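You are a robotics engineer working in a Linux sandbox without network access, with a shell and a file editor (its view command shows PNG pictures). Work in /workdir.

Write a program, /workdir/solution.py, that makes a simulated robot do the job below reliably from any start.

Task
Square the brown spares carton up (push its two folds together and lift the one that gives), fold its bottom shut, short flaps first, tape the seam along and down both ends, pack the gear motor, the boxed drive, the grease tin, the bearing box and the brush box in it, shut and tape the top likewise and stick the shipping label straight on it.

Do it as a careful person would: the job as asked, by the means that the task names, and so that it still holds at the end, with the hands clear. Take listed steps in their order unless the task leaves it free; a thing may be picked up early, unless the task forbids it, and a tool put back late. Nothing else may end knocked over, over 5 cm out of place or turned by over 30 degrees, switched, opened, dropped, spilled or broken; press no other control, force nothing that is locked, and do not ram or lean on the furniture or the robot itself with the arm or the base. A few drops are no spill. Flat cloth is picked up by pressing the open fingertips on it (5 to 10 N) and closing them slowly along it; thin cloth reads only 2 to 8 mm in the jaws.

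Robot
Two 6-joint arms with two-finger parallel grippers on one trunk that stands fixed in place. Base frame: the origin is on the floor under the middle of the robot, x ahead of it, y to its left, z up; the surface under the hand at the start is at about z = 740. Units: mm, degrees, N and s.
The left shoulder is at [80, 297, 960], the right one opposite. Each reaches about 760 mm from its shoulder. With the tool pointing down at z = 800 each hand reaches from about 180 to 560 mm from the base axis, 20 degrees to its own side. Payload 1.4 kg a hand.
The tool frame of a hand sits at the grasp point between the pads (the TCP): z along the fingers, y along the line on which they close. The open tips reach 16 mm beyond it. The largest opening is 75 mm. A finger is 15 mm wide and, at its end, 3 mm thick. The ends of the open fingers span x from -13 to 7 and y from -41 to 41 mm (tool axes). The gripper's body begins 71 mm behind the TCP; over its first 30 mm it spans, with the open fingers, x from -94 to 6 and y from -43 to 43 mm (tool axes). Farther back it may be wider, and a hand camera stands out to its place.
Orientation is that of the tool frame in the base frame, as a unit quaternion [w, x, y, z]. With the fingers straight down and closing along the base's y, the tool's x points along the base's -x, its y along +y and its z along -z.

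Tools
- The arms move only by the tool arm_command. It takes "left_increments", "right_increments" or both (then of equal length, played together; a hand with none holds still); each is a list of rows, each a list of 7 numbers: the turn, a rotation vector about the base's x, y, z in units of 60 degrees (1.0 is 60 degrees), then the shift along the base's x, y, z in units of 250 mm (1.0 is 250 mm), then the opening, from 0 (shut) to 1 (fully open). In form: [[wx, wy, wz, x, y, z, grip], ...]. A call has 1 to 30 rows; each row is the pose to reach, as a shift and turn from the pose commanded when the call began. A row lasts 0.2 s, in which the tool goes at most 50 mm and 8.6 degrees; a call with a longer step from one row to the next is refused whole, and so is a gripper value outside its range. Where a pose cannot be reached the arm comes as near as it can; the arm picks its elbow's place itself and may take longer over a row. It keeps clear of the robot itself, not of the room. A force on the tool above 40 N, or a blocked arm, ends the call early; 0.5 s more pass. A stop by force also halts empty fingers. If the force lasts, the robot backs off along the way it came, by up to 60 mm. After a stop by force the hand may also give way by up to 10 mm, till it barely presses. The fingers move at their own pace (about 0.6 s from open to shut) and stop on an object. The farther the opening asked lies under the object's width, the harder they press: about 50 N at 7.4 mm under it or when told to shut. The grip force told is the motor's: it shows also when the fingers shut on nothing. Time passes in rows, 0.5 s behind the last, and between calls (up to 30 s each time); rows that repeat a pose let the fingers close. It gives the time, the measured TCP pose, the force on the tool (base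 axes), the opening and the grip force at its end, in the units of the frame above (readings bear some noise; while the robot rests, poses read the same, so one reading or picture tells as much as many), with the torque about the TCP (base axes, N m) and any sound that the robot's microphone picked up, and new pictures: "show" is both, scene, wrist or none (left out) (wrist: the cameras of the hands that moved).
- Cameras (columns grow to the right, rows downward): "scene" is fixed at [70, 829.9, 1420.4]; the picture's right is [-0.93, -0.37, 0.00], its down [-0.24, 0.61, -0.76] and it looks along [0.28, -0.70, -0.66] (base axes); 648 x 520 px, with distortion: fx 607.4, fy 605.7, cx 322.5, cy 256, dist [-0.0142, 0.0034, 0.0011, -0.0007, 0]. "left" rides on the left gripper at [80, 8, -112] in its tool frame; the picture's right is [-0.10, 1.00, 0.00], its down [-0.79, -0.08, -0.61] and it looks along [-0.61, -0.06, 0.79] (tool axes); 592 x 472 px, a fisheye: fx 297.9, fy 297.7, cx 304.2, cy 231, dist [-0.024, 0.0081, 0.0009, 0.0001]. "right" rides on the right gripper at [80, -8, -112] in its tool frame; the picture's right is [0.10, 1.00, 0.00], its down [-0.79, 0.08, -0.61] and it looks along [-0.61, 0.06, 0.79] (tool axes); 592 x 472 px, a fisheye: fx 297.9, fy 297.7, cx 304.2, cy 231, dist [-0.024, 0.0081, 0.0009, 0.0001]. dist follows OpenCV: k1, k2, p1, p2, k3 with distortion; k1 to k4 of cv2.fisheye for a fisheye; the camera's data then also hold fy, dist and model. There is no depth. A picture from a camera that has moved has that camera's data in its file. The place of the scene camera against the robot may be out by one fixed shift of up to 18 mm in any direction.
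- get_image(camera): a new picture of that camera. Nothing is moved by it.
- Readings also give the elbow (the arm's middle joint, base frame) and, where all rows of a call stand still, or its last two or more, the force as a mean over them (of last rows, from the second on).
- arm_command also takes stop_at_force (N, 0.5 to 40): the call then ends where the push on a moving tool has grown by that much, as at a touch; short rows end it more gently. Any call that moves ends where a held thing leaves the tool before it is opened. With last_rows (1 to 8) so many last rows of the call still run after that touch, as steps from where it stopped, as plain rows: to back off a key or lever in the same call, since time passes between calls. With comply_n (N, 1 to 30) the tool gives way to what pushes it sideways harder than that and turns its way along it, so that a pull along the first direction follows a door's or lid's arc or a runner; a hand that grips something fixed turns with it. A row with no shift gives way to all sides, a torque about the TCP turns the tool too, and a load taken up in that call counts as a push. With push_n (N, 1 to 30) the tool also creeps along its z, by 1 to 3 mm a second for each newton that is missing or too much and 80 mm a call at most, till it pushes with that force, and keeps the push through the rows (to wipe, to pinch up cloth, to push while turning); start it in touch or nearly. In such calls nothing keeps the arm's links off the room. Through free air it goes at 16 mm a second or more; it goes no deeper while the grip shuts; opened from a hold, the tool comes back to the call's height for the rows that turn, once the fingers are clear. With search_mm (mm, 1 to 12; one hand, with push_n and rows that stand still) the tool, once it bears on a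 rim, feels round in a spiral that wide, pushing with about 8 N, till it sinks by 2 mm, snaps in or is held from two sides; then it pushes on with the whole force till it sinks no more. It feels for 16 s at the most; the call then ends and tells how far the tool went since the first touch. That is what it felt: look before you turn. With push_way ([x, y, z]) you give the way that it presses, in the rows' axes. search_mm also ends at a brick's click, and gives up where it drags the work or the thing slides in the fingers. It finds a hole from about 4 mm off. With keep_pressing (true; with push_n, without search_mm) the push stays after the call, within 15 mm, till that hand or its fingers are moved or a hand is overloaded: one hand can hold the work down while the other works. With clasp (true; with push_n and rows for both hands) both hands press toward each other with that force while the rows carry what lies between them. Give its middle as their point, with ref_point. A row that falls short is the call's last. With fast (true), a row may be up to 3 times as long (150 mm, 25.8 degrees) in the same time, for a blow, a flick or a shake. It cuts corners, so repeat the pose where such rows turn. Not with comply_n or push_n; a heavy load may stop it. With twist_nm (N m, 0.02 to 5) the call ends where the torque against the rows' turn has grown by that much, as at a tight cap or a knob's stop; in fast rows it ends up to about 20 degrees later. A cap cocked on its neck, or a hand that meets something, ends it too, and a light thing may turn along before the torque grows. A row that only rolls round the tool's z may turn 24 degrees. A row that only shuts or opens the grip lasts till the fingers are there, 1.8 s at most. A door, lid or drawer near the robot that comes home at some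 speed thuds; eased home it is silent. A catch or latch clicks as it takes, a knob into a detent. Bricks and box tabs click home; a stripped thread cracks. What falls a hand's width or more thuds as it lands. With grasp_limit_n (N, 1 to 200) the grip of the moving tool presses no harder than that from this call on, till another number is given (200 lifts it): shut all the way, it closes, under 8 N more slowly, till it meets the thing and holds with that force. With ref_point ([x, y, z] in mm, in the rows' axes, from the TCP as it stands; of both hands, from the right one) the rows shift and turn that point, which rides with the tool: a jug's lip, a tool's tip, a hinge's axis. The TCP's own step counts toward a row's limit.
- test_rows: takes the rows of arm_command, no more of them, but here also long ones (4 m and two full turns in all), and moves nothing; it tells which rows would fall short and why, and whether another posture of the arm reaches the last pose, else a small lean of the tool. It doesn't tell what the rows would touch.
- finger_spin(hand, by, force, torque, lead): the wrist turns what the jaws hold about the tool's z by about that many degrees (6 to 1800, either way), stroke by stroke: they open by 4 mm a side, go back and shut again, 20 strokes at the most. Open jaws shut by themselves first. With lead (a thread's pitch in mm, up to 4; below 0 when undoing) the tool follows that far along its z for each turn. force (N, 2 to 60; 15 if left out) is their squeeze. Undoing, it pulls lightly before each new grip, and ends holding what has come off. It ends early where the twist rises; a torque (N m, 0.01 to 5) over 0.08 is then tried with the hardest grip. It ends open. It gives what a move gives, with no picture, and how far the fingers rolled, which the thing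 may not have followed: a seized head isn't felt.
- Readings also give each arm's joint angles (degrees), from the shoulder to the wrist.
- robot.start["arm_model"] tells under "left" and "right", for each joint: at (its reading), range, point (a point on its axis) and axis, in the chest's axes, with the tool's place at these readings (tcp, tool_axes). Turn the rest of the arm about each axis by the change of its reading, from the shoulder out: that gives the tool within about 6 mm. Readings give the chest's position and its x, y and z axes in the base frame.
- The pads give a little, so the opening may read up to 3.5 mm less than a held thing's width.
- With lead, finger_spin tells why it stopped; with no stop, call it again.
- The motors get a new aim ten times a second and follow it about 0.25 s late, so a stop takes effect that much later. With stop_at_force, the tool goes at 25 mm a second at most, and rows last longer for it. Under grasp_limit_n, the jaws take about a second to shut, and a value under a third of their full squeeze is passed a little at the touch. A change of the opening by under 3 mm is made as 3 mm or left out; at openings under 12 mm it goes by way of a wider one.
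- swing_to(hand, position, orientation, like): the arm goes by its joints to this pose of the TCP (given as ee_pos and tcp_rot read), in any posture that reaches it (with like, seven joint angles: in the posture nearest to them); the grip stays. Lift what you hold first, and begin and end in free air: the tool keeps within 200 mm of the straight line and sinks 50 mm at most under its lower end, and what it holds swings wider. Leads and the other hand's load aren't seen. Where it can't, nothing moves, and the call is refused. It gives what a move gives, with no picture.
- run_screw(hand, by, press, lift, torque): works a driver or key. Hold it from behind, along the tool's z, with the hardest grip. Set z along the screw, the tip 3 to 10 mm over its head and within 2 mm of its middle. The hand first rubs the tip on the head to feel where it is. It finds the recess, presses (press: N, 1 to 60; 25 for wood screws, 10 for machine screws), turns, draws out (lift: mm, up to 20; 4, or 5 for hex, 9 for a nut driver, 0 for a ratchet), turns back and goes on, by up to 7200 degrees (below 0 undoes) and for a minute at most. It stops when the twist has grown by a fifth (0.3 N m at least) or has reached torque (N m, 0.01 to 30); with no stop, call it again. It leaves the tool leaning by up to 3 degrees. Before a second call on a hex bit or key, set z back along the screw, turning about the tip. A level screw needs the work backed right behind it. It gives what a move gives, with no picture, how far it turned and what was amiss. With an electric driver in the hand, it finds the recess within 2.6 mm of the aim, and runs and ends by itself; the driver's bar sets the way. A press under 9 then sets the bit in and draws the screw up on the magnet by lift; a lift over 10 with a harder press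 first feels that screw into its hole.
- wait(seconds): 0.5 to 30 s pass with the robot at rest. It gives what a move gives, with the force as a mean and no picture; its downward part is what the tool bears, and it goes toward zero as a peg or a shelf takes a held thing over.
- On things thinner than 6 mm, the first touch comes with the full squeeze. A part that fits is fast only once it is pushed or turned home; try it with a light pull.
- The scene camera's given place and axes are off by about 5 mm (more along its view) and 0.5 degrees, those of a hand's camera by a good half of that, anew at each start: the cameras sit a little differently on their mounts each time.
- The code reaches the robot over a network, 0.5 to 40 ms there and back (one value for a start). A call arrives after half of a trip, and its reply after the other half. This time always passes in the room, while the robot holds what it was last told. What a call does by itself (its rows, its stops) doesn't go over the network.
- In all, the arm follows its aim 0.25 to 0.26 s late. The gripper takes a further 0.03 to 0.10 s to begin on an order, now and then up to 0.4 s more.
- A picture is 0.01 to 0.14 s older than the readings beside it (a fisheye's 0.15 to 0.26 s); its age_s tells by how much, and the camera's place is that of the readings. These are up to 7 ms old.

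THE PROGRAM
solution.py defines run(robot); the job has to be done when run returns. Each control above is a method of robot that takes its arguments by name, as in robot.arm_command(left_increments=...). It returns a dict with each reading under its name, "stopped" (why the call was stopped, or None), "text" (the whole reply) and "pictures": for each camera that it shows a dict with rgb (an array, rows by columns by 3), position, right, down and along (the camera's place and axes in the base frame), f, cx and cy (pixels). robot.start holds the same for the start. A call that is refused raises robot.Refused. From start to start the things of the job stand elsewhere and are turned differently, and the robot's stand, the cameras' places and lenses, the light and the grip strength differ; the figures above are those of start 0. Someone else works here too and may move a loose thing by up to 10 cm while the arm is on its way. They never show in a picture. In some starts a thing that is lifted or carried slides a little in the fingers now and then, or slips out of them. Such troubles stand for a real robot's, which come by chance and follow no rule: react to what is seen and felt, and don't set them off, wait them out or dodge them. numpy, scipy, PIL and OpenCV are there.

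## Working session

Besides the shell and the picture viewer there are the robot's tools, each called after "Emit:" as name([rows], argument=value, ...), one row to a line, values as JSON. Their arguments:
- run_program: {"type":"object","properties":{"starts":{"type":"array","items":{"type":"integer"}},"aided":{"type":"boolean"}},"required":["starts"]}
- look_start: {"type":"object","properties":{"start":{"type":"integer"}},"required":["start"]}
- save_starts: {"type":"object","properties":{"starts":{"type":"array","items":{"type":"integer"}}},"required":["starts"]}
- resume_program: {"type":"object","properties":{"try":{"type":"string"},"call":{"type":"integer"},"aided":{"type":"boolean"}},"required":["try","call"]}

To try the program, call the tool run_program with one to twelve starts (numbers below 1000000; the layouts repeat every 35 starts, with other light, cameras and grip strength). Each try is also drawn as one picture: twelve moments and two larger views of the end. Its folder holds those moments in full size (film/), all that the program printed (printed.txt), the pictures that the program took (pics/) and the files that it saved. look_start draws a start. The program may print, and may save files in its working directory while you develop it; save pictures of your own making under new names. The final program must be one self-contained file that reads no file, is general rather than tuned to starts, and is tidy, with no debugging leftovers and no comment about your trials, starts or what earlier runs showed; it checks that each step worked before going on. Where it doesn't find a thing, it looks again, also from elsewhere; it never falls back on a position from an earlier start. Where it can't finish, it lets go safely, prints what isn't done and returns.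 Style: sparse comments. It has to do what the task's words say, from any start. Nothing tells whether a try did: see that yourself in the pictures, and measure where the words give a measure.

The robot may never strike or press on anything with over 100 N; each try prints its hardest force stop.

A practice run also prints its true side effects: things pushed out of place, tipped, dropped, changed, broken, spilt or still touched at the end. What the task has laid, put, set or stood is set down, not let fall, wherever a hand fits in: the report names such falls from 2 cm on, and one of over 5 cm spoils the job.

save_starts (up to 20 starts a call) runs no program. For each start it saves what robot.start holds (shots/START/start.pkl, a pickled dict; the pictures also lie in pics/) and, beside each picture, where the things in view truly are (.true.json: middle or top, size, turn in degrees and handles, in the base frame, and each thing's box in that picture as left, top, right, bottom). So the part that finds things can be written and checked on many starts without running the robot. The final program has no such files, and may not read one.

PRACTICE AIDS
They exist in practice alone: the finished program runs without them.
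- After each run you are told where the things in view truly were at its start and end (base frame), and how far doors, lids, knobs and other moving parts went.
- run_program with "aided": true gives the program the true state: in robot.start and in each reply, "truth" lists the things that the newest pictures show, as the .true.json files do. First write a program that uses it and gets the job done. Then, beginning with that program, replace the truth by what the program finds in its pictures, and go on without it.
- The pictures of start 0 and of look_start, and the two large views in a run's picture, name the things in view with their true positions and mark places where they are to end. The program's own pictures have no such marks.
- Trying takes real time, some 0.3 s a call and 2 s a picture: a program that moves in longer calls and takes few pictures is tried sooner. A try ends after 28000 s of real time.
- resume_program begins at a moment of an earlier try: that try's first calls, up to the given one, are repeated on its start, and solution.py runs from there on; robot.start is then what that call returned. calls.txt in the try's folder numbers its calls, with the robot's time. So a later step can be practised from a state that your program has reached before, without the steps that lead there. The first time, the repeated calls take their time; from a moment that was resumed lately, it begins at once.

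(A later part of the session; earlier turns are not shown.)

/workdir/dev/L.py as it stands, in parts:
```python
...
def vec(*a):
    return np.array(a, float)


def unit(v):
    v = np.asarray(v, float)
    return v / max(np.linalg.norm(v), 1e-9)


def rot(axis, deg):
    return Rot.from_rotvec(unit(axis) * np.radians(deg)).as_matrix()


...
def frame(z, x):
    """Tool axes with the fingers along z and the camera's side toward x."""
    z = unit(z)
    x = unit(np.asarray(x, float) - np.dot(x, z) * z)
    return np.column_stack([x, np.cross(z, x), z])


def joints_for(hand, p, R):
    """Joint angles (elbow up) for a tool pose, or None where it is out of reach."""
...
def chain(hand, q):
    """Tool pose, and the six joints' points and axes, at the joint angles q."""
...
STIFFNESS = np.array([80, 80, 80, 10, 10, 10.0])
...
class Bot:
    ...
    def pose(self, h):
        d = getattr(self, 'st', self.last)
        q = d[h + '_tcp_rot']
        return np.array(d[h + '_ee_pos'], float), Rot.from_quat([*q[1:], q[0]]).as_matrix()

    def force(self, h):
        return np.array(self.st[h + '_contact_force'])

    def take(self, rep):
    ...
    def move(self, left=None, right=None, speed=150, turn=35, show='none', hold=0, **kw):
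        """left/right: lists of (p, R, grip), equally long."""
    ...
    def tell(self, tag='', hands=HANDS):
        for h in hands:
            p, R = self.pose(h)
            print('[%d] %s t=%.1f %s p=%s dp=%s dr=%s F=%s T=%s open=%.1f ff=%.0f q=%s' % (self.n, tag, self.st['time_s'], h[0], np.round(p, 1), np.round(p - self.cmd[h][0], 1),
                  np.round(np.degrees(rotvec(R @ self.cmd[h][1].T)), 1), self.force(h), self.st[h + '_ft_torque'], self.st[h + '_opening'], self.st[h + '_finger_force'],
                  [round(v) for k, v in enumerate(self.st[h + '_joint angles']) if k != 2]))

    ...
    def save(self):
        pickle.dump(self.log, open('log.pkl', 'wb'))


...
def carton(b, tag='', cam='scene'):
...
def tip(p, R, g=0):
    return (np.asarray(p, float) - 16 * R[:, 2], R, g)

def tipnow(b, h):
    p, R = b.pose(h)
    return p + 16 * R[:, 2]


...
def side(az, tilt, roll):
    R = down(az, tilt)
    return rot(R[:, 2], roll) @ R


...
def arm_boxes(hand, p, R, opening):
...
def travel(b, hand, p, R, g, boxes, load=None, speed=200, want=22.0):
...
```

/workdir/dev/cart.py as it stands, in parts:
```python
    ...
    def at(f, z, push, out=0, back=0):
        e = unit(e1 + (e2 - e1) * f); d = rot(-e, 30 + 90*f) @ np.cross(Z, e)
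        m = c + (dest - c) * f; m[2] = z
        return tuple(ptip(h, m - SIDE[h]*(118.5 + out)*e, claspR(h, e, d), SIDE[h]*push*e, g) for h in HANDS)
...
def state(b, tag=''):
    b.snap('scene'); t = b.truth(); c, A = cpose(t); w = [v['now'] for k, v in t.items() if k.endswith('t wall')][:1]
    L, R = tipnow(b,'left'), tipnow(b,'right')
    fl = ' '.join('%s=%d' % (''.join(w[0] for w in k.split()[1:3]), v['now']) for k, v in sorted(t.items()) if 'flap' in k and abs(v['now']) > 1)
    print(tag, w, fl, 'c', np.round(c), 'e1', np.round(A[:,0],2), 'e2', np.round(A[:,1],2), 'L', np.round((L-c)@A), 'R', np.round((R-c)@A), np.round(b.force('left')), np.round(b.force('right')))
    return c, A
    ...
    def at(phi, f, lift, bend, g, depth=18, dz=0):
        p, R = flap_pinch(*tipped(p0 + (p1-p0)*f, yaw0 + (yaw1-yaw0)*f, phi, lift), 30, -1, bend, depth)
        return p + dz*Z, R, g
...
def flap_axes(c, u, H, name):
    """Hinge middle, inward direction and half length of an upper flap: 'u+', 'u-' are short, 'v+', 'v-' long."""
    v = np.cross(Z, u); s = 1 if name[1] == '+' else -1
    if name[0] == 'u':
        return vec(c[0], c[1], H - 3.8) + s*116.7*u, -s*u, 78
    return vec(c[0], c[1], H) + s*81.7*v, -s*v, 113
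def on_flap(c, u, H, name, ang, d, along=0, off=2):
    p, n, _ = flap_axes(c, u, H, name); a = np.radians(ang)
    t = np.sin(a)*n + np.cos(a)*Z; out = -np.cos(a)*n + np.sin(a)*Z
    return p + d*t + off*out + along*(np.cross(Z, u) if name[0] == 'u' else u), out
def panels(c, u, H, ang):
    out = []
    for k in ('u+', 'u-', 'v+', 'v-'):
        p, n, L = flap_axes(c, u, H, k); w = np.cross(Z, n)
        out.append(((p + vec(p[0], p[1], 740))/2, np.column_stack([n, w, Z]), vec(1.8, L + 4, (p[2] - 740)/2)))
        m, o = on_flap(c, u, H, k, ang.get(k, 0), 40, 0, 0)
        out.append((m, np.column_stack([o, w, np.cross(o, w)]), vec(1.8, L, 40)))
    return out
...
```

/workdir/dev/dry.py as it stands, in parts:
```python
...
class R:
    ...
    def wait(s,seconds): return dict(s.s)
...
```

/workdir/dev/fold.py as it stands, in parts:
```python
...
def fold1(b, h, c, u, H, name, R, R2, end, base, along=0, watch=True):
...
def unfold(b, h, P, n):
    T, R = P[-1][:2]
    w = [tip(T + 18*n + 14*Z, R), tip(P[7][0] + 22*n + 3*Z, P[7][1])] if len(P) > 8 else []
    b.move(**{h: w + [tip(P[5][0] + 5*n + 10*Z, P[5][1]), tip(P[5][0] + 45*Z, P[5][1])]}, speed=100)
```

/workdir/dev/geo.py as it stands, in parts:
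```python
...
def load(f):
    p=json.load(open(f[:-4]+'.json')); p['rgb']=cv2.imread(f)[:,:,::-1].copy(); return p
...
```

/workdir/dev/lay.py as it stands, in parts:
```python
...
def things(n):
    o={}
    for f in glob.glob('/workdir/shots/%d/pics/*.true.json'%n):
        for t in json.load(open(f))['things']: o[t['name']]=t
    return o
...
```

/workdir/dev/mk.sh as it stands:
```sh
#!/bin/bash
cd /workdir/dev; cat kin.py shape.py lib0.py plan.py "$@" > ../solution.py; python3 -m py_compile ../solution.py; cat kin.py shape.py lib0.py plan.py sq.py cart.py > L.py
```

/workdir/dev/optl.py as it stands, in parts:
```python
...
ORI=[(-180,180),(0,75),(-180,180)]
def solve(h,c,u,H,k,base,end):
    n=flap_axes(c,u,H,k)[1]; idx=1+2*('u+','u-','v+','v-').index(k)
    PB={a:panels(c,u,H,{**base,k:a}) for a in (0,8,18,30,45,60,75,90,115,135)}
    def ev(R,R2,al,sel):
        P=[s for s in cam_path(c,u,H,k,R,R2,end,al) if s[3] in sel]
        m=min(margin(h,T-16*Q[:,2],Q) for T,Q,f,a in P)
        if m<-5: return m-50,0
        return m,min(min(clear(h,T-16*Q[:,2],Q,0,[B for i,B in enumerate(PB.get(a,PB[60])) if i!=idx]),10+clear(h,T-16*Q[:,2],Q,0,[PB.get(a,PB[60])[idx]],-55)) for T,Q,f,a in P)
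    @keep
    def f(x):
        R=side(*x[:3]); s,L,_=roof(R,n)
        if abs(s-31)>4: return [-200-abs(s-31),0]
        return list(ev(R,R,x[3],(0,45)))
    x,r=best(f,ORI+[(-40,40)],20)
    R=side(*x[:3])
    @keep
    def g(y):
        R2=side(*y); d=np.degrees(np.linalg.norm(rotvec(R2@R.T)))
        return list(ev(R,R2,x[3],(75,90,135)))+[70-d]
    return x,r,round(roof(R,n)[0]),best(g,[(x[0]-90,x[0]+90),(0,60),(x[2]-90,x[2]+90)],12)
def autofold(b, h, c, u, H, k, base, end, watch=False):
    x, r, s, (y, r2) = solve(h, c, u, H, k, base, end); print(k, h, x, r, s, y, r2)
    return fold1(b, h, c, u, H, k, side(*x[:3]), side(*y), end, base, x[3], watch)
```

```bash
cd /workdir/dev
tail -12 ../runs/030_start5/calls.txt; grep -a '^90\|^free' ../runs/030_start5/printed.txt; python3 - <<'E'
import pickle
L=pickle.load(open('/workdir/runs/030_start5/log.pkl','rb'))
print([(l[0],l[3]['time_s']) for l in L]); s=L[-2][3]; print(s['right_ee_pos'],s['right_joint angles'],s['left_ee_pos'])
E
```

```text
41 95.4 s get_image
42 97.0 s arm_command
43 97.0 s get_image
44 99.2 s arm_command
45 99.2 s get_image
46 100.9 s arm_command
47 100.9 s get_image
48 104.5 s arm_command
49 104.5 s get_image
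50 106.6 s arm_command
51 107.5 s arm_command
52 107.5 s get_image
90 [89.4] fb=1 c [378.   8. 875.] e1 [-0.88 -0.48  0.03] e2 [-0.03 -0.01 -1.  ] L [ -89.  -24. -285.] R [  -1. -106.   81.] [ 0. -0.  0.] [1. 1. 2.]
free [88.8] bb=-1 fb=1 c [376.   6. 871.] e1 [-0.87 -0.48  0.  ] e2 [-0. -0. -1.] L [ -94.  -27. -285.] R [  24. -139.   84.] [0. 0. 0.] [-2. -1. -2.]
[(1, 85.5), (5, 92.1), (7, 95.4), (9, 97.0), (11, 99.2), (13, 100.9), (15, 104.5), (18, 107.5)]
[413.9, -65.9, 993.9] [33.9, 13.9, 0.0, 88.7, 45.7, 91.9, 3.3] [314.6, 306.9, 911.5]
```

```bash
cd /workdir/dev; python3 - <<'E'
s=open('optl.py').read()
s=s.replace("def solve(h,c,u,H,k,base,end):","def solve(h,c,u,H,k,base,end,extra=(),al=(-40,40)):")
s=s.replace("panels(c,u,H,{**base,k:a}) for","panels(c,u,H,{**base,k:a})+list(extra) for").replace("ORI+[(-40,40)]","ORI+[al]").replace("abs(s-31)>4","abs(s-33)>6")
s=s[:s.index('def autofold')]+'''def other_boxes(b, h):
    o = 'right' if h == 'left' else 'left'
    return [(c, A, d + 12) for c, A, d in arm_boxes(o, *b.pose(o), b.st[o + '_opening'])]
def autofold(b, h, c, u, H, k, base, end, watch=False, al=(-40,40)):
    x, r, s, (y, r2) = solve(h, c, u, H, k, base, end, other_boxes(b, h), al); print(k, h, x, r, s, y, r2)
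    return fold1(b, h, c, u, H, k, side(*x[:3]), side(*y), end, base, x[3], watch)
'''
open('optl.py','w').write(s)
E
cat > e15.py <<'E'
def run(robot):
    b = Bot(robot); H = 921.5
    def now(tag='now'):
        c, A = state(b, tag); return c, -unit(A[:,0]*[1,1,0])
    p, R = b.cmd['right']; b.move(right=[(p - 6*Z, R, 0)], speed=30)
    c, u = now(); S = {'u+':85,'u-':85}
    for k, base in (('u+', {}), ('u-', {'u+':85})):
        P, n = autofold(b, 'left', c, u, H, k, base, 135); now('135')
        b.take(robot.wait(seconds=15)); unfold(b, 'left', P, n); c, u = now()
    P, n = autofold(b, 'left', c, u, H, 'v+', S, 90, True, (-80,-60))
    b.save()
E
./mk.sh sq.py cart.py fold.py optl.py e15.py; python3 dry.py 030 6 | grep '!!\|left\|right\|Err'
```

```text
u+ left [-44, 59, 27, -12] [42, 10] 37 [-81, 52, -34] [38, 1, 20]
u- left [-76, 23, -105, 17] [33, 10] 35 [-35, 42, -57] [40, -1, 39]
v+ left [8, 51, 107, -65] [31, 27] 28 [-48, 50, 81] [45, 26, 26]
```

```bash
cd /workdir/dev; python3 - <<'E'
s=open('e15.py').read()
s=s.replace("""    p, R = b.cmd['right']; b.move(right=[(p - 6*Z, R, 0)], speed=30)
    c, u = now(); S = {'u+':85,'u-':85}
    for k, base in (('u+', {}), ('u-', {'u+':85})):""","""    c, u = now(); S = {'u+':85,'u-':85,'v-':-14}
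    p, R = b.cmd['right']; p = p - 6*Z; o = flap_axes(c, u, H, 'v-')[0]; Q = rot(u, 14)
    b.move(right=[(p, R, 0), (o + Q @ (p - o), Q @ R, 0)], speed=30); c, u = now()
    for k, base in (('u+', {'v-':-14}), ('u-', {'u+':85,'v-':-14})):""")
open('e15.py','w').write(s)
E
./mk.sh sq.py cart.py fold.py optl.py e15.py; python3 dry.py 030 6 | grep '!!\|left\|right\|Err'
```

```text
u+ left [-28, 49, 25, 0] [37, 24] 39 [-108, 22, -13] [19, 11, 12]
u- left [-65, 29, -96, -25] [32, 28] 36 [-45, 24, -80] [36, 15, 60]
v+ left [6, 52, 100, -62] [35, 49] 33 [-31, 30, 80] [42, 36, 37]
```

Emit:
resume_program(try="030_start5", call=49, aided=true)

```text
start 5: the program ran to its end; ended at 186 s after 24 calls; force stops 0; side effects: so carton back bottom is still touched; so carton is still touched; picture: runs/039_start5/film.png
truly, at the start (base frame, mm): brown spares carton middle [385.0, 80.0, 742.0], turned -90.0 degrees; gear motor middle [311.0, -405.0, 760.0], turned -94.0 degrees; brown spares carton inside top [340.0, 80.0, 823.0], turned -90.0 degrees; boxed drive middle [587.0, 87.0, 756.0], turned -173.0 degrees; grease tin middle [374.0, -472.0, 760.0], turned 178.0 degrees; bearing box middle [252.0, 440.0, 754.0], turned -60.0 degrees; brush box middle [502.0, 400.0, 751.0], turned -91.0 degrees; shipping label middle [505.0, 295.0, 815.0], turned -90.0 degrees; label feeder middle [531.0, 295.0, 777.0], turned -90.0 degrees; brown spares carton left wall middle [385.0, 115.0, 748.0], turned to 2.0 degrees (shut 90.0, open 0.0); red tape gun middle [409.0, -296.0, 769.0], turned 10.0 degrees; brown spares carton left bottom flap middle [298.0, 115.0, 748.0], turned to 0.0 degrees (shut 90.0, open 0.0); brown spares carton left top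 flap middle [472.0, 115.0, 748.0], turned to 0.0 degrees (shut 90.0, open 0.0); brown spares carton front bottom flap middle [294.0, 80.0, 742.0], turned to 0.0 degrees (shut 90.0, open 0.0); brown spares carton front top flap middle [476.0, 80.0, 742.0], turned to 0.0 degrees (shut 90.0, open 0.0); brown spares carton right bottom flap middle [298.0, -115.0, 745.0], turned to -0.0 degrees (shut 90.0, open 0.0)
truly, at the end (base frame, mm): brown spares carton middle [416.0, 90.0, 872.0], turned -150.0 degrees; gear motor middle [311.0, -405.0, 760.0], turned -94.0 degrees; brown spares carton inside top [458.0, 19.0, 915.0], turned -150.0 degrees; boxed drive middle [587.0, 87.0, 756.0], turned -173.0 degrees; grease tin middle [374.0, -472.0, 760.0], turned 178.0 degrees; bearing box middle [252.0, 440.0, 754.0], turned -60.0 degrees; brush box middle [502.0, 400.0, 751.0], turned -91.0 degrees; shipping label middle [505.0, 295.0, 815.0], turned -90.0 degrees; brown spares carton back bottom flap middle [430.0, -82.0, 959.0], turned to -12.9 degrees (shut 90.0, open 0.0); brown spares carton right bottom flap middle [324.0, -50.0, 958.0], turned to 5.4 degrees (shut 90.0, open 0.0); brown spares carton right wall middle [319.0, -49.0, 871.0], turned to 62.1 degrees (shut 90.0, open 0.0); brown spares carton front bottom flap middle [416.0, 91.0, 963.0], turned to -3.0 degrees (shut 90.0, open 0.0); brown spares carton back wall middle [425.0, -73.0, 869.0], turned to 117.9 degrees (shut 90.0, open 0.0); brown spares carton right top flap middle [315.0, -48.0, 783.0], turned to -4.2 degrees (shut 90.0, open 0.0); brown spares carton left bottom flap middle [515.0, 65.0, 957.0], turned to 10.8 degrees (shut 90.0, open 0.0); brown spares carton front top flap middle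 [415.0, 92.0, 781.0], turned to -0.5 degrees (shut 90.0, open 0.0)
truly, parts that move: brown spares carton left wall turns from 90 (shut) to 0 (open) degrees: 2 at the start, 2 to 118.9 on the way, 71.3 at the end; brown spares carton left bottom flap turns from 90 (shut) to 0 (open) degrees: 0 at the start, 0 to 31.7 on the way, 10.8 at the end; brown spares carton left top flap turns from 90 (shut) to 0 (open) degrees: 0 at the start, -2.5 to 0 on the way, -2.5 at the end; brown spares carton front bottom flap turns from 90 (shut) to 0 (open) degrees: 0 at the start, -5.2 to 1.2 on the way, -3 at the end; brown spares carton front top flap turns from 90 (shut) to 0 (open) degrees: 0 at the start, -0.5 to 0 on the way, -0.5 at the end; brown spares carton right bottom flap turns from 90 (shut) to 0 (open) degrees: -0 at the start, -0 to 6.9 on the way, 5.4 at the end; brown spares carton right wall turns from 90 (shut) to 0 (open) degrees: 90.7 at the start, 47.3 to 106.3 on the way, 62.1 at the end; brown spares carton right top flap turns from 90 (shut) to 0 (open) degrees: -0 at the start, -4.2 to -0 on the way, -4.2 at the end
now [89.3] fb=1 c [378.   8. 875.] e1 [-0.88 -0.48  0.03] e2 [-0.03 -0.01 -1.  ] L [ -89.  -24. -285.] R [  -1. -106.   81.] [1. 0. 0.] [1. 2. 2.]
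now [88.9] bb=-4 bt=-1 fb=1 c [383.   6. 885.] e1 [-0.88 -0.47  0.02] e2 [-0.09  0.13 -0.99] L [ -84.   32. -289.] R [  -1. -104.   84.] [ 0. -0. -1.] [-1. -0.  1.]
u+ left [-21, 50, 35, 7] [37, 25] 34 [-103, 15, -2] [19, 7, 8]
135 [118.7] bb=-14 bt=9 fb=-1 lb=30 lt=-2 c [354. -28. 871.] e1 [-0.73 -0.69 -0.01] e2 [ 0.02 -0.01 -1.  ] L [-114.  -41.    3.] R [ -22. -100.   88.] [ 0.  2. 19.] [-1. -2.  2.]
now [106.3] bb=-9 bt=-1 fb=-1 lb=16 c [359.  -5. 880.] e1 [-0.8  -0.61 -0.03] e2 [-0.04  0.1  -0.99] L [-102. -118.    3.] R [ -14. -103.   87.] [-0.  1. -1.] [-1. -2.  4.]
u- left [-66, 22, -98, -8] [28, 28] 36 [-3, 26, -33] [32, 14, 44]
135 [47.3] bb=-10 fb=-5 lb=10 rb=6 rt=-1 c [435.   9. 874.] e1 [-0.97 -0.23  0.04] e2 [-0.05  0.02 -1.  ] L [150.  25.   7.] R [  29. -101.   78.] [0. 0. 1.] [-1. -1.  4.]
now [71.3] bb=-4 bt=-1 fb=-1 lb=10 rb=5 c [403.  15. 884.] e1 [-0.93 -0.37  0.04] e2 [-0.11  0.15 -0.98] L [ 128. -112.   15.] R [  13. -103.   81.] [ 0.  1. -2.] [1. 0. 0.]
v+ left [2, 48, 115, -62] [44, 48] 32 [-30, 27, 74] [43, 38, 38]
v+ 18 [71.3] bb=-5 fb=-1 lb=10 rb=5 rt=-1 c [409.  14. 883.] e1 [-0.93 -0.36  0.01] e2 [-0.06  0.13 -0.99] L [ 76. -70. -93.] R [  14. -101.   80.] [ 1.  1. -0.] [-1. -1.  2.]
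v+ 60 [64.2] bb=-4 fb=-2 lb=10 rb=5 rt=-1 c [424.   5. 879.] e1 [-0.94 -0.33 -0.  ] e2 [-0.03  0.1  -0.99] L [ 74. -63. -74.] R [  20. -100.   78.] [-1.  3.  2.] [ 1. -3.  2.]
v+ end [62.1] bb=-12 fb=-3 lb=10 rb=5 rt=-4 c [426.   5. 872.] e1 [-0.94 -0.33 -0.03] e2 [ 0.04 -0.02 -1.  ] L [ 82. -49. -70.] R [ 20. -98.  85.] [-1.  2.  6.] [-0. -1.  3.]
```

```bash
cd /workdir/dev
cat lay.py | head -14; python3 - <<'E'
import sys; sys.path.insert(0,'/workdir/dev')
import json,glob,numpy as np
for n in range(35):
    T={}
    for f in glob.glob(f'/workdir/shots/{n}/pics/*.true.json'):
        for t in json.load(open(f))['things']: T[t['name']]=t
    s=lambda k:'%4d,%4d'%tuple(T[k]['centre'][:2]) if k in T else '    ?    '
    c=T['brown spares carton']; a=np.radians(c['yaw']); m=np.array(c['centre'][:2])+80*np.array([np.cos(a),np.sin(a)])
    print(n,'mid %d,%d yaw %d'%(*m,c['yaw']),'gun',s('red tape gun'),T['red tape gun']['yaw'] if 'red tape gun' in T else '','feed',s('label feeder'),'|',*[s(k) for k in ('boxed drive','bearing box','brush box','gear motor','grease tin')])
E
```

```text
import json,glob,cv2,numpy as np
def things(n):
    o={}
    for f in glob.glob('/workdir/shots/%d/pics/*.true.json'%n):
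        for t in json.load(open(f))['things']: o[t['name']]=t
    return o
if __name__=='__main__':
    ims=[]
    for n in range(35):
        T=things(n); im=np.full((170,280,3),255,np.uint8)
        P=lambda p:(int(140-p[1]*.2),int(175-p[0]*.2))
        def rect(c,s,yaw,col):
            a=np.radians(yaw); e=np.array([np.cos(a),np.sin(a)]); m=np.array([-e[1],e[0]])
            cv2.polylines(im,[np.array([P(np.array(c[:2])+i*e*s[0]/2+j*m*s[1]/2) for i,j in((1,1),(1,-1),(-1,-1),(-1,1))])],True,col,1)
0 mid 322,9 yaw -78 gun  453,-222 10.0 feed  581, 334 |  294, 433  464, 373  532, 153  311,-376  425,-377
1 mid 396,-13 yaw -86 gun  509,-275 25.0 feed  640, 282 |  310, 331  414, 459  475, 320  335,-458  477,-464
2 mid 496,135 yaw -109 gun  604,-129 4.0 feed     ?     |  522, 407  577, 588  393, 453  473,-277  566,-283Traceback (most recent call last):
  File "<stdin>", line 8, in <module>
KeyError: 'brown spares carton'
```

```bash
cd /workdir/dev; python3 - <<'E'
from lay import *
for n in range(35):
    T=things(n)
    s=lambda k:'%3d,%4d'%tuple(T[k]['centre'][:2]) if k in T else '   ?    '
    c=T.get('brown spares carton'); o='?'
    if c: a=np.radians(c['yaw']); m=np.array(c['centre'][:2])+80*np.array([np.cos(a),np.sin(a)]); o='%d,%4d %4d'%(*m,c['yaw'])
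    print('%2d'%n,o,'g',s('red tape gun'),'%3d'%T['red tape gun']['yaw'] if 'red tape gun' in T else ' ? ','f',s('label feeder'),'|',*[s(k) for k in ('boxed drive','bearing box','brush box','gear motor','grease tin')])
E
```

```text
 0 322,   9  -78 g 453,-222  10 f 581, 334 | 294, 433 464, 373 532, 153 311,-376 425,-377
 1 396, -13  -86 g 509,-275  25 f 640, 282 | 310, 331 414, 459 475, 320 335,-458 477,-464
 2 496, 135 -109 g 604,-129   4 f    ?     | 522, 407 577, 588 393, 453 473,-277 566,-283
 3 ? g 509,-196  10 f 631, 395 | 359, 504 502, 378 404, 419 365,-367 607,-336
 4 485,   0  -90 g 509,-296  10 f    ?     | 483, 433 488, 323 681, 168 432,-445 615,-428
 5 385,   0  -90 g 409,-296  10 f 531, 295 | 587,  87 252, 440 502, 400 311,-405 374,-472
 6 ? g 409,-296  10 f 531, 295 | 362, 272 326, 384 443, 428 311,-405 509,-427
 7 316, -62  -93 g 465,-347   2 f 555, 244 | 405, 271 302, 240 352, 368 269,-492 568,-505
 8 519, -19  -67 g 579,-295   9 f    ?     | 416, 347 459, 238 562, 355 438,-447 668,-451
 9 535, 100  -90 g 559,-196  10 f    ?     | 480, 353 518, 530 398, 492 477,-348 641,-350
10 485,  50  -90 g 509,-246  10 f    ?     | 455, 317 344, 483 437, 407 547,-428 415,-430
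11 470,  41  -77 g 482,-255   3 f    ?     | 350, 323 624, 452 486, 303 336,-418 464,-408
12 ? g 509,-296  10 f    ?     | 474, 256 381, 302 472, 411 627,-464 448,-432
13 435, -50  -90 g 459,-346  10 f 581, 245 | 335, 216 395, 381 440, 295 345,-478 563,-484
14 515,   0  -76 g    ?      ?  f    ?     | 471, 452 394, 270 450, 348 456,-458 556,-458
15 429, -15  -74 g 469,-275  20 f 643, 288 | 335, 272 424, 396 462, 249 325,-432 549,-444
16 435,  50  -90 g    ?      ?  f 581, 345 | 354, 391 428, 328 653, 195 392,-408 510,-429
17 385,  50  -90 g 409,-246  10 f 531, 345 | 247, 332 337, 423 382, 298 291,-410 505,-374
18 496,  82  -79 g    ?      ?  f    ?     | 421, 431 578, 506 410, 330 503,-325 700,-330
19 466,  93  -58 g    ?      ?  f    ?     | 331, 400 313, 481 438, 381 350,-342 567,-318
20 435,   0  -90 g    ?      ?  f    ?     | 480, 402 293, 429 391, 398 335,-447 577,-440
21 435,  50  -90 g 459,-246  10 f 581, 345 | 390, 434 291, 469 305, 401 304,-435 412,-387
22 535, 150  -90 g 559,-146  10 f    ?     | 466, 597 389, 377 576, 435 487,-280 630,-320
23 496, -50  -83 g 595,-312  10 f    ?     | 498, 221 410, 301 579, 310 445,-523 613,-500
24 488, -11  -77 g    ?      ?  f    ?     | 477, 282 386, 318 661, 385 411,-506 680,-482
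25 366, -53  -88 g 391,-319  11 f 550, 288 | 384, 309 348, 196 258, 231 300,-485 470,-502
26 535, 150  -90 g 559,-146  10 f    ?     | 536, 426 391, 428 463, 574 472,-304 624,-316
27 ? g 483,-181   2 f 535, 432 | 268, 367 418, 417 322, 447 299,-298 481,-295
28 ? g    ?      ?  f    ?     | 406, 328 440, 490 526, 435 421,-401 608,-392
29 486,  79  -75 g    ?      ?  f 635, 327 | 481, 469 404, 352 352, 473 368,-357 606,-351
30 ? g    ?      ?  f    ?     | 366, 186 426, 277 367, 367 371,-494 549,-508
31 469,  38 -115 g 571,-181  12 f    ?     | 617, 448 531, 370 470, 479 359,-311 563,-363
32 435,   0  -90 g 459,-296  10 f    ?     | 319, 286 383, 430 633, 106 316,-451 477,-477
33 492, -93 -105 g 616,-340  12 f    ?     | 564, 284 472, 215 449, 301 513,-511 665,-492
34 535, 100  -90 g 559,-196  10 f    ?     | 409, 507 560, 350 389, 387 421,-355 645,-342
```

```bash
cd /workdir/dev; cat > e16.py <<'E'
def run(robot):
    b = Bot(robot); H = 921.5
    def now(tag='now'):
        c, A = state(b, tag); return c, -unit(A[:,0]*[1,1,0])
    c, u = now(); v = np.cross(Z, u); S = {'u+':85,'u-':85}; az = np.degrees(np.arctan2(u[1], u[0]))
    RB = side(az - 90, 62, 0); T = vec(c[0], c[1], H - 8) + 85*v + 20*u
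    travel(b, 'left', *tip(T + 25*v, RB, 1), panels(c,u,H,S)); b.move(left=[tip(T, RB, 1)], speed=50)
    P, n = autofold(b, 'right', c, u, H, 'v-', S, 90, True, (30,50)); b.tell()
    c, u = now(); b.move(left=[tip(T + 25*v, RB, 1)], speed=50)
    P, n = autofold(b, 'left', c, u, H, 'v+', {**S,'v-':90}, 90, True, (-70,-50)); b.tell()
    b.save()
E
./mk.sh sq.py cart.py fold.py optl.py e16.py; python3 dry.py 037 6 | grep '!!\|left\|right\|Err'
```

```text
v- right [14, 42, -88, 45] [40, 30] 36 [70, 54, -45] [44, 27, 27]
v+ left [-23, 54, 99, -69] [39, 41] 38 [-73, 43, 83] [30, 27, 27]
```

Emit:
resume_program(try="037_start5", call=98, aided=true)

```text
start 5: the program ran to its end; ended at 286 s after 19 calls; force stops 0; side effects: so carton back is still touched; so carton front bottom is still touched; so carton back bottom is still touched; picture: runs/040_start5/film.png
truly, at the start (base frame, mm): brown spares carton middle [385.0, 80.0, 742.0], turned -90.0 degrees; gear motor middle [311.0, -405.0, 760.0], turned -94.0 degrees; brown spares carton inside top [340.0, 80.0, 823.0], turned -90.0 degrees; boxed drive middle [587.0, 87.0, 756.0], turned -173.0 degrees; grease tin middle [374.0, -472.0, 760.0], turned 178.0 degrees; bearing box middle [252.0, 440.0, 754.0], turned -60.0 degrees; brush box middle [502.0, 400.0, 751.0], turned -91.0 degrees; shipping label middle [505.0, 295.0, 815.0], turned -90.0 degrees; label feeder middle [531.0, 295.0, 777.0], turned -90.0 degrees; brown spares carton left wall middle [385.0, 115.0, 748.0], turned to 2.0 degrees (shut 90.0, open 0.0); red tape gun middle [409.0, -296.0, 769.0], turned 10.0 degrees; brown spares carton left bottom flap middle [298.0, 115.0, 748.0], turned to 0.0 degrees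 (shut 90.0, open 0.0); brown spares carton left top flap middle [472.0, 115.0, 748.0], turned to 0.0 degrees (shut 90.0, open 0.0); brown spares carton front bottom flap middle [294.0, 80.0, 742.0], turned to 0.0 degrees (shut 90.0, open 0.0); brown spares carton front top flap middle [476.0, 80.0, 742.0], turned to 0.0 degrees (shut 90.0, open 0.0); brown spares carton right bottom flap middle [298.0, -115.0, 745.0], turned to -0.0 degrees (shut 90.0, open 0.0)
truly, at the end (base frame, mm): brown spares carton middle [398.0, 85.0, 871.0], turned -173.0 degrees; gear motor middle [311.0, -405.0, 760.0], turned -94.0 degrees; brown spares carton inside top [408.0, 4.0, 916.0], turned -173.0 degrees; boxed drive middle [587.0, 87.0, 756.0], turned -173.0 degrees; grease tin middle [374.0, -472.0, 760.0], turned 178.0 degrees; bearing box middle [252.0, 440.0, 754.0], turned -60.0 degrees; brush box middle [502.0, 400.0, 751.0], turned -91.0 degrees; shipping label middle [505.0, 295.0, 815.0], turned -90.0 degrees; brown spares carton right bottom flap middle [334.0, -5.0, 918.0], turned to 90.0 degrees (shut 90.0, open 0.0); brown spares carton back bottom flap middle [418.0, -54.0, 956.0], turned to 34.1 degrees (shut 90.0, open 0.0); brown spares carton back wall middle [421.0, -77.0, 871.0], turned to 89.4 degrees (shut 90.0, open 0.0); brown spares carton front bottom flap middle [403.0, 45.0, 922.0], turned to 90.3 degrees (shut 90.0, open 0.0); brown spares carton right wall middle [294.0, -11.0, 871.0], turned to 90.6 degrees (shut 90.0, open 0.0); brown spares carton left bottom flap middle [485.0, 13.0, 918.0], turned to 90.0 degrees (shut 90.0, open 0.0); brown spares carton back top flap middle [421.0, -79.0, 780.0], turned to -2.8 degrees (shut 90.0, open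 0.0); brown spares carton right top flap middle [294.0, -11.0, 784.0], turned to 0.0 degrees (shut 90.0, open 0.0)
truly, parts that move: brown spares carton left wall turns from 90 (shut) to 0 (open) degrees: 2 at the start, 2 to 91.3 on the way, 90.9 at the end; brown spares carton left bottom flap turns from 90 (shut) to 0 (open) degrees: 0 at the start, 0 to 90 on the way, 90 at the end; brown spares carton left top flap turns from 90 (shut) to 0 (open) degrees: 0 at the start, 0 to 0 on the way, 0 at the end; brown spares carton front bottom flap turns from 90 (shut) to 0 (open) degrees: 0 at the start, -0.4 to 90.3 on the way, 90.3 at the end; brown spares carton front top flap turns from 90 (shut) to 0 (open) degrees: 0 at the start, 0 to 2.8 on the way, 2.8 at the end; brown spares carton right bottom flap turns from 90 (shut) to 0 (open) degrees: -0 at the start, -0 to 90 on the way, 90 at the end; brown spares carton back bottom flap turns from 90 (shut) to 0 (open) degrees: -1.1 at the start, -1.1 to 43.6 on the way, 34.1 at the end; brown spares carton back wall turns from 90 (shut) to 0 (open) degrees: 90.8 at the start, 88.7 to 90.9 on the way, 89.4 at the end
now [89.2] bb=-1 lb=87 rb=81 c [412. -24. 871.] e1 [-1.   -0.07 -0.  ] e2 [ 0.  0. -1.] L [ -62. -121.  -10.] R [130. -75. 296.] [ 1.  0. -0.] [ 0.  1. -0.]
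v- right [14, 36, -90, 46] [37, 31] 39 [69, 54, -43] [41, 28, 28]
v- 18 [89.1] bb=12 ft=1 lb=87 rb=81 c [411. -22. 871.] e1 [-1.   -0.07  0.  ] e2 [-0.  0. -1.] L [-19. -48. -85.] R [ -44. -113.   85.] [-0.  1.  0.] [-1. -4.  8.]
v- 60 [91.3] bb=43 ft=1 lb=87 rb=85 c [413. -22. 871.] e1 [-1.   -0.08  0.  ] e2 [-0.  0. -1.] L [-19. -47. -85.] R [-47. -94.  48.] [-0.  2. -0.] [ 1. -1.  7.]
v- end [91.3] bb=36 bt=-2 ft=2 lb=87 rb=83 c [416. -16. 871.] e1 [-0.99 -0.11  0.  ] e2 [ 0. -0. -1.] L [-20. -45. -84.] R [-45. -64.  74.] [0. 3. 0.] [-0. -5. 13.]
[10]  t=271.7 l p=[425.4  83.1 923.8] dp=[1.1 6.7 2.8] dr=[ 0.6 -0.3  1.8] F=[0.2 3.4 0.5] T=[-0.06, -0.03, -0.07] open=75.0 ff=0 q=[15, 17, 113, 18, 35, -52]
[10]  t=271.7 r p=[460.8 -91.6 947.7] dp=[43.8 -7.7 61.3] dr=[  1.2 -12.8  -4.3] F=[-0.4 -5.1 13. ] T=[0.13, 0.15, -0.03] open=0.0 ff=40 q=[31, 10, 112, 18, 85, -71]
now [91.3] bb=36 bt=-2 ft=2 lb=87 rb=83 c [416. -16. 871.] e1 [-0.99 -0.11  0.  ] e2 [ 0. -0. -1.] L [-20. -45. -84.] R [-45. -64.  74.] [0. 3. 0.] [-0. -5. 13.]
v+ left [-12, 49, 111, -64] [43, 40] 27 [-62, 39, 74] [40, 34, 35]
v+ 18 [90.9] bb=33 bt=-3 fb=16 lb=87 rb=83 c [411.   3. 871.] e1 [-0.99 -0.11 -0.  ] e2 [ 0.  0. -1.] L [  58. -125.  -71.] R [-44. -55.  80.] [-1.  6.  7.] [ 1. -5. 10.]
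v+ 60 [89.6] bb=34 bt=-1 fb=64 lb=88 rb=88 c [412.   2. 871.] e1 [-0.99 -0.12  0.  ] e2 [-0. -0. -1.] L [ 56. -84. -28.] R [-40. -53.  80.] [-1.  4.  6.] [ 1. -3.  9.]
v+ end [90.6] bb=34 bt=-2 fb=90 lb=90 rb=90 c [410.   4. 871.] e1 [-0.99 -0.13 -0.  ] e2 [ 0.  0. -1.] L [ 61. -53. -22.] R [-41. -53.  81.] [-0. -1.  8.] [ 1. -2.  9.]
[19]  t=285.8 l p=[338.   24.1 936.3] dp=[ 23.5 -17.1  43.5] dr=[-5.8 -8.2  1.3] F=[-0.3 -0.6  7.9] T=[-0.06, -0.04, 0.01] open=0.0 ff=39 q=[57, 1, 127, 15, 104, -78]
[19]  t=285.8 r p=[453.6 -78.4 936.8] dp=[36.6  5.5 50.4] dr=[ 4.4 -9.6 -2.1] F=[ 1.2 -2.5  8.6] T=[0.26, 0.42, -0.04] open=0.0 ff=40 q=[31, 11, 112, 18, 80, -71]
```

```bash
cd /workdir/dev
cat > trk.py <<'E'
def sag(b, h, cap=22):
    """Joint lag of the soft arm, limited to what a force of cap would cause."""
    q = joints_for(h, *b.pose(h)); d = joints_for(h, *b.cmd[h]) - q
    p, R, points, axes = chain(h, q)
    f = np.linalg.lstsq(np.cross(axes, p + 16*R[:,2] - points) / 1000 / STIFFNESS[:, None], np.radians(d), rcond=None)[0]
    return d * min(1, cap / max(np.linalg.norm(f), 1e-6)), f
def biased(h, w, d):
    return (*chain(h, joints_for(h, *w[:2]) + d)[:2], *w[2:])
def track(b, h, ways, tol=6, speed=70, cap=22, say=False):
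    for w in ways:
        for k in range(3):
            rep = b.move(**{h: [biased(h, w, sag(b, h, cap)[0])]}, speed=speed)
            e = tipnow(b, h) - w[0] - 16*w[1][:,2]
            if say: print('   trk', np.round(e), np.round(sag(b, h)[1]), np.round(b.force(h)))
            if rep['stopped']: return False
            if np.linalg.norm(e) < tol: break
    return True
E
cat > e17.py <<'E'
def run(robot):
    b = Bot(robot); H = 921.5
    b.cmd['left'] = (b.pose('left')[0] - vec(23.5,-17.1,43.5), Rot.from_rotvec(np.radians([5.8,8.2,-1.3])).as_matrix() @ b.pose('left')[1])
    b.cmd['right'] = (b.pose('right')[0] - vec(36.6,5.5,50.4), Rot.from_rotvec(np.radians([-4.4,9.6,2.1])).as_matrix() @ b.pose('right')[1])
    def now(tag='now'):
        c, A = state(b, tag); return c, -unit(A[:,0]*[1,1,0])
    c, u = now(); v = np.cross(Z, u); S = {'u+':88,'u-':88}; az = np.degrees(np.arctan2(u[1], u[0]))
    R = side(70, 45, -45); at = lambda a, off=3, d=60: tip(on_flap(c, u, H, 'v-', a, d, 55, off)[0], R)
    b.move(right=[tip(tipnow(b, 'right') - 15*v + 10*Z, R), at(20, 15), at(25)], speed=70)
    track(b, 'right', [at(a) for a in (35, 50, 65, 80, 90)], say=True); c, u = now()
    RH = frame(np.sin(.5)*u - np.cos(.5)*Z, -u); T = vec(c[0], c[1], H + 2) - 80*u
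    b.move(left=[tip(tipnow(b, 'left') + 20*Z, b.pose('left')[1]), tip(T + 75*Z + 30*v, RH, 0), tip(T + 65*Z, RH, .9)], speed=80); now()
    track(b, 'left', [tip(T + z*Z, RH, .9) for z in (45, 25, 10, 0)], say=True); now()
    b.move(right=[tip(tipnow(b, 'right') + 40*Z, R), tip(vec(380,-220,980), R)], speed=80); now()
    track(b, 'left', [tip(T, RH, .9)], tol=2, say=True); now(); b.tell()
    b.save()
E
./mk.sh sq.py cart.py trk.py e17.py; python3 dry.py 040 | grep '!!\|Err'; tail -1 ../runs/040_start5/calls.txt
```

```text
117 285.8 s get_imageTraceback (most recent call last):
  File "/workdir/dev/dry.py", line 25, in <module>
    import os; os.chdir('/tmp'); m.run(R())
                                 ~~~~~^^^^^
  File "/workdir/solution.py", line 568, in run
    track(b, 'left', [tip(T + z*Z, RH, .9) for z in (45, 25, 10, 0)], say=True); now()
    ~~~~~^^^^^^^^^^^^^^^^^^^^^^^^^^^^^^^^^^^^^^^^^^^^^^^^^^^^^^^^^^^^^^^^^^^^^^
  File "/workdir/solution.py", line 550, in track
    rep = b.move(**{h: [biased(h, w, sag(b, h, cap)[0])]}, speed=speed)
                                     ~~~^^^^^^^^^^^
  File "/workdir/solution.py", line 541, in sag
    q = joints_for(h, *b.pose(h)); d = joints_for(h, *b.cmd[h]) - q
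                                       ~~~~~~~~~~~~~~~~~~~~~~~~~^~~
TypeError: unsupported operand type(s) for -: 'float' and 'NoneType'
```

Emit:
resume_program(try="040_start5", call=117, aided=true)

```text
start 5: the program ran to its end; ended at 315 s after 35 calls; force stops 0; side effects: so carton back bottom is still touched; picture: runs/041_start5/film.png
truly, at the start (base frame, mm): brown spares carton middle [385.0, 80.0, 742.0], turned -90.0 degrees; gear motor middle [311.0, -405.0, 760.0], turned -94.0 degrees; brown spares carton inside top [340.0, 80.0, 823.0], turned -90.0 degrees; boxed drive middle [587.0, 87.0, 756.0], turned -173.0 degrees; grease tin middle [374.0, -472.0, 760.0], turned 178.0 degrees; bearing box middle [252.0, 440.0, 754.0], turned -60.0 degrees; brush box middle [502.0, 400.0, 751.0], turned -91.0 degrees; shipping label middle [505.0, 295.0, 815.0], turned -90.0 degrees; label feeder middle [531.0, 295.0, 777.0], turned -90.0 degrees; brown spares carton left wall middle [385.0, 115.0, 748.0], turned to 2.0 degrees (shut 90.0, open 0.0); red tape gun middle [409.0, -296.0, 769.0], turned 10.0 degrees; brown spares carton left bottom flap middle [298.0, 115.0, 748.0], turned to 0.0 degrees (shut 90.0, open 0.0); brown spares carton left top flap middle [472.0, 115.0, 748.0], turned to 0.0 degrees (shut 90.0, open 0.0); brown spares carton front bottom flap middle [294.0, 80.0, 742.0], turned to 0.0 degrees (shut 90.0, open 0.0); brown spares carton front top flap middle [476.0, 80.0, 742.0], turned to 0.0 degrees (shut 90.0, open 0.0); brown spares carton right bottom flap middle [298.0, -115.0, 745.0], turned to -0.0 degrees (shut 90.0, open 0.0)
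truly, at the end (base frame, mm): brown spares carton middle [398.0, 85.0, 871.0], turned -172.0 degrees; gear motor middle [311.0, -405.0, 760.0], turned -94.0 degrees; brown spares carton inside top [409.0, 4.0, 916.0], turned -172.0 degrees; boxed drive middle [587.0, 87.0, 756.0], turned -173.0 degrees; grease tin middle [374.0, -472.0, 760.0], turned 178.0 degrees; bearing box middle [252.0, 440.0, 754.0], turned -60.0 degrees; brush box middle [502.0, 400.0, 751.0], turned -91.0 degrees; shipping label middle [505.0, 295.0, 815.0], turned -90.0 degrees; brown spares carton left bottom flap middle [486.0, 13.0, 918.0], turned to 90.0 degrees (shut 90.0, open 0.0); brown spares carton back bottom flap middle [416.0, -37.0, 922.0], turned to 90.3 degrees (shut 90.0, open 0.0); brown spares carton right bottom flap middle [335.0, -6.0, 918.0], turned to 90.0 degrees (shut 90.0, open 0.0); brown spares carton front bottom flap middle [403.0, 52.0, 947.0], turned to 53.1 degrees (shut 90.0, open 0.0); brown spares carton left wall middle [526.0, 19.0, 871.0], turned to 90.5 degrees (shut 90.0, open 0.0); brown spares carton back wall middle [422.0, -77.0, 871.0], turned to 89.5 degrees (shut 90.0, open 0.0); brown spares carton right wall middle [294.0, -12.0, 871.0], turned to 90.5 degrees (shut 90.0, open 0.0); brown spares carton left top flap middle [526.0, 19.0, 784.0], turned to -0.0 degrees (shut 90.0, open 0.0)
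truly, parts that move: brown spares carton left wall turns from 90 (shut) to 0 (open) degrees: 2 at the start, 2 to 91.3 on the way, 90.5 at the end; brown spares carton left bottom flap turns from 90 (shut) to 0 (open) degrees: 0 at the start, 0 to 90 on the way, 90 at the end; brown spares carton left top flap turns from 90 (shut) to 0 (open) degrees: 0 at the start, 0 to 0 on the way, -0 at the end; brown spares carton front bottom flap turns from 90 (shut) to 0 (open) degrees: 0 at the start, -0.4 to 90.3 on the way, 53.1 at the end; brown spares carton front top flap turns from 90 (shut) to 0 (open) degrees: 0 at the start, 0 to 2.8 on the way, 1 at the end; brown spares carton right bottom flap turns from 90 (shut) to 0 (open) degrees: -0 at the start, -0 to 90 on the way, 90 at the end; brown spares carton back bottom flap turns from 90 (shut) to 0 (open) degrees: -1.1 at the start, -1.1 to 90.3 on the way, 90.3 at the end; brown spares carton back wall turns from 90 (shut) to 0 (open) degrees: 90.8 at the start, 88.7 to 90.9 on the way, 89.5 at the end
s)
   trk [ 0.  1. 14.] [ 3. -3. -8.] [ 1. -1.  1.]
   >> 18 left hand out of reach, approached as far as the arm can: row 1 (row 1: the arm would meet the other arm; short by 7.0 mm and 0.0 degrees)
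   trk [-0.  0. 14.] [  6.  -5. -13.] [0. 0. 0.]
   >> 19 left hand out of reach, approached as far as the arm can: row 1 (row 1: the arm would meet the other arm; short by 7.0 mm and 0.0 degrees)
   trk [-0.  0. 14.] [  8.  -6. -18.] [-1. -1.  1.]
   >> 20 left hand out of reach, approached as far as the arm can: row 1 (row 1: the arm would meet the other arm; short by 12.0 mm and 0.0 degrees)
   trk [-0.  0. 34.] [ 15. -10. -32.] [ 0. -0.  1.]
   trk [-0.  0. 34.] [ 15. -10. -32.] [ 0. -1. -0.]
   trk [-0.  0. 34.] [ 16. -10. -32.] [-0. -1. -0.]
   >> 23 left hand out of reach, approached as far as the arm can: row 1 (row 1: the arm would meet the other arm; short by 7.0 mm and 0.0 degrees)
   trk [-0.  0. 49.] [ 19. -11. -38.] [-0.  1. -0.]
   trk [-0.  0. 49.] [ 19. -11. -38.] [ 1. -0. -0.]
   trk [-0.  0. 49.] [ 19. -11. -38.] [1. 0. 0.]
   >> 26 left hand out of reach, approached as far as the arm can: row 1 (row 1: the arm would meet the other arm; short by 10.0 mm and 0.0 degrees)
   trk [-0.  0. 59.] [ 21. -12. -42.] [ 0. -0.  1.]
   trk [-0.  0. 59.] [ 21. -12. -42.] [0. 0. 0.]
   trk [-0.  0. 59.] [ 21. -12. -42.] [-0.  0.  1.]
now [90.5] bb=90 bt=-1 fb=53 lb=90 rb=90 c [410.   4. 871.] e1 [-0.99 -0.14  0.  ] e2 [-0.  0. -1.] L [  80. -111.   -2.] R [-56. -60.   8.] [-0.  0.  1.] [ 0. -2.  7.]
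   >> 30 right hand out of reach, approached as far as the arm can: row 1 (row 1: the arm would meet the other arm; short by 17.0 mm and 1.0 degrees)
now [90.5] bb=90 bt=-1 fb=53 lb=90 rb=90 c [410.   4. 871.] e1 [-0.99 -0.14  0.  ] e2 [-0.  0. -1.] L [  80. -111.   -2.] R [-56. -60.   8.] [-0.  0.  1.] [ 0. -2.  8.]
   trk [-0.  0. 59.] [ 21. -12. -42.] [ 0. -0. -0.]
   trk [-0.  0. 59.] [ 21. -12. -42.] [ 1. -1.  1.]
   trk [-0.  0. 59.] [ 21. -12. -42.] [ 1. -0. -0.]
now [90.5] bb=90 bt=-1 fb=53 lb=90 rb=90 c [410.   4. 871.] e1 [-0.99 -0.14  0.  ] e2 [-0.  0. -1.] L [  80. -111.   -2.] R [-56. -60.   8.] [ 1. -0. -0.] [-0. -2.  8.]
[35]  t=314.7 l p=[322.9  -6.6 996. ] dp=[  5.5  -8.1 106.1] dr=[ 0.5 -0.6  0.6] F=[ 1.1 -0.1 -0.1] T=[0.0, 0.01, 0.03] open=67.8 ff=0 q=[55, 21, 76, 69, 116, 60]
[35]  t=314.7 r p=[462.4  -7.7 942.3] dp=[ 86.3 222.9 -49. ] dr=[ 2.6 -1.   2. ] F=[-0.2 -1.5  7.6] T=[0.01, -0.01, -0.01] open=0.0 ff=40 q=[31, 20, 101, 19, 61, -75]
```

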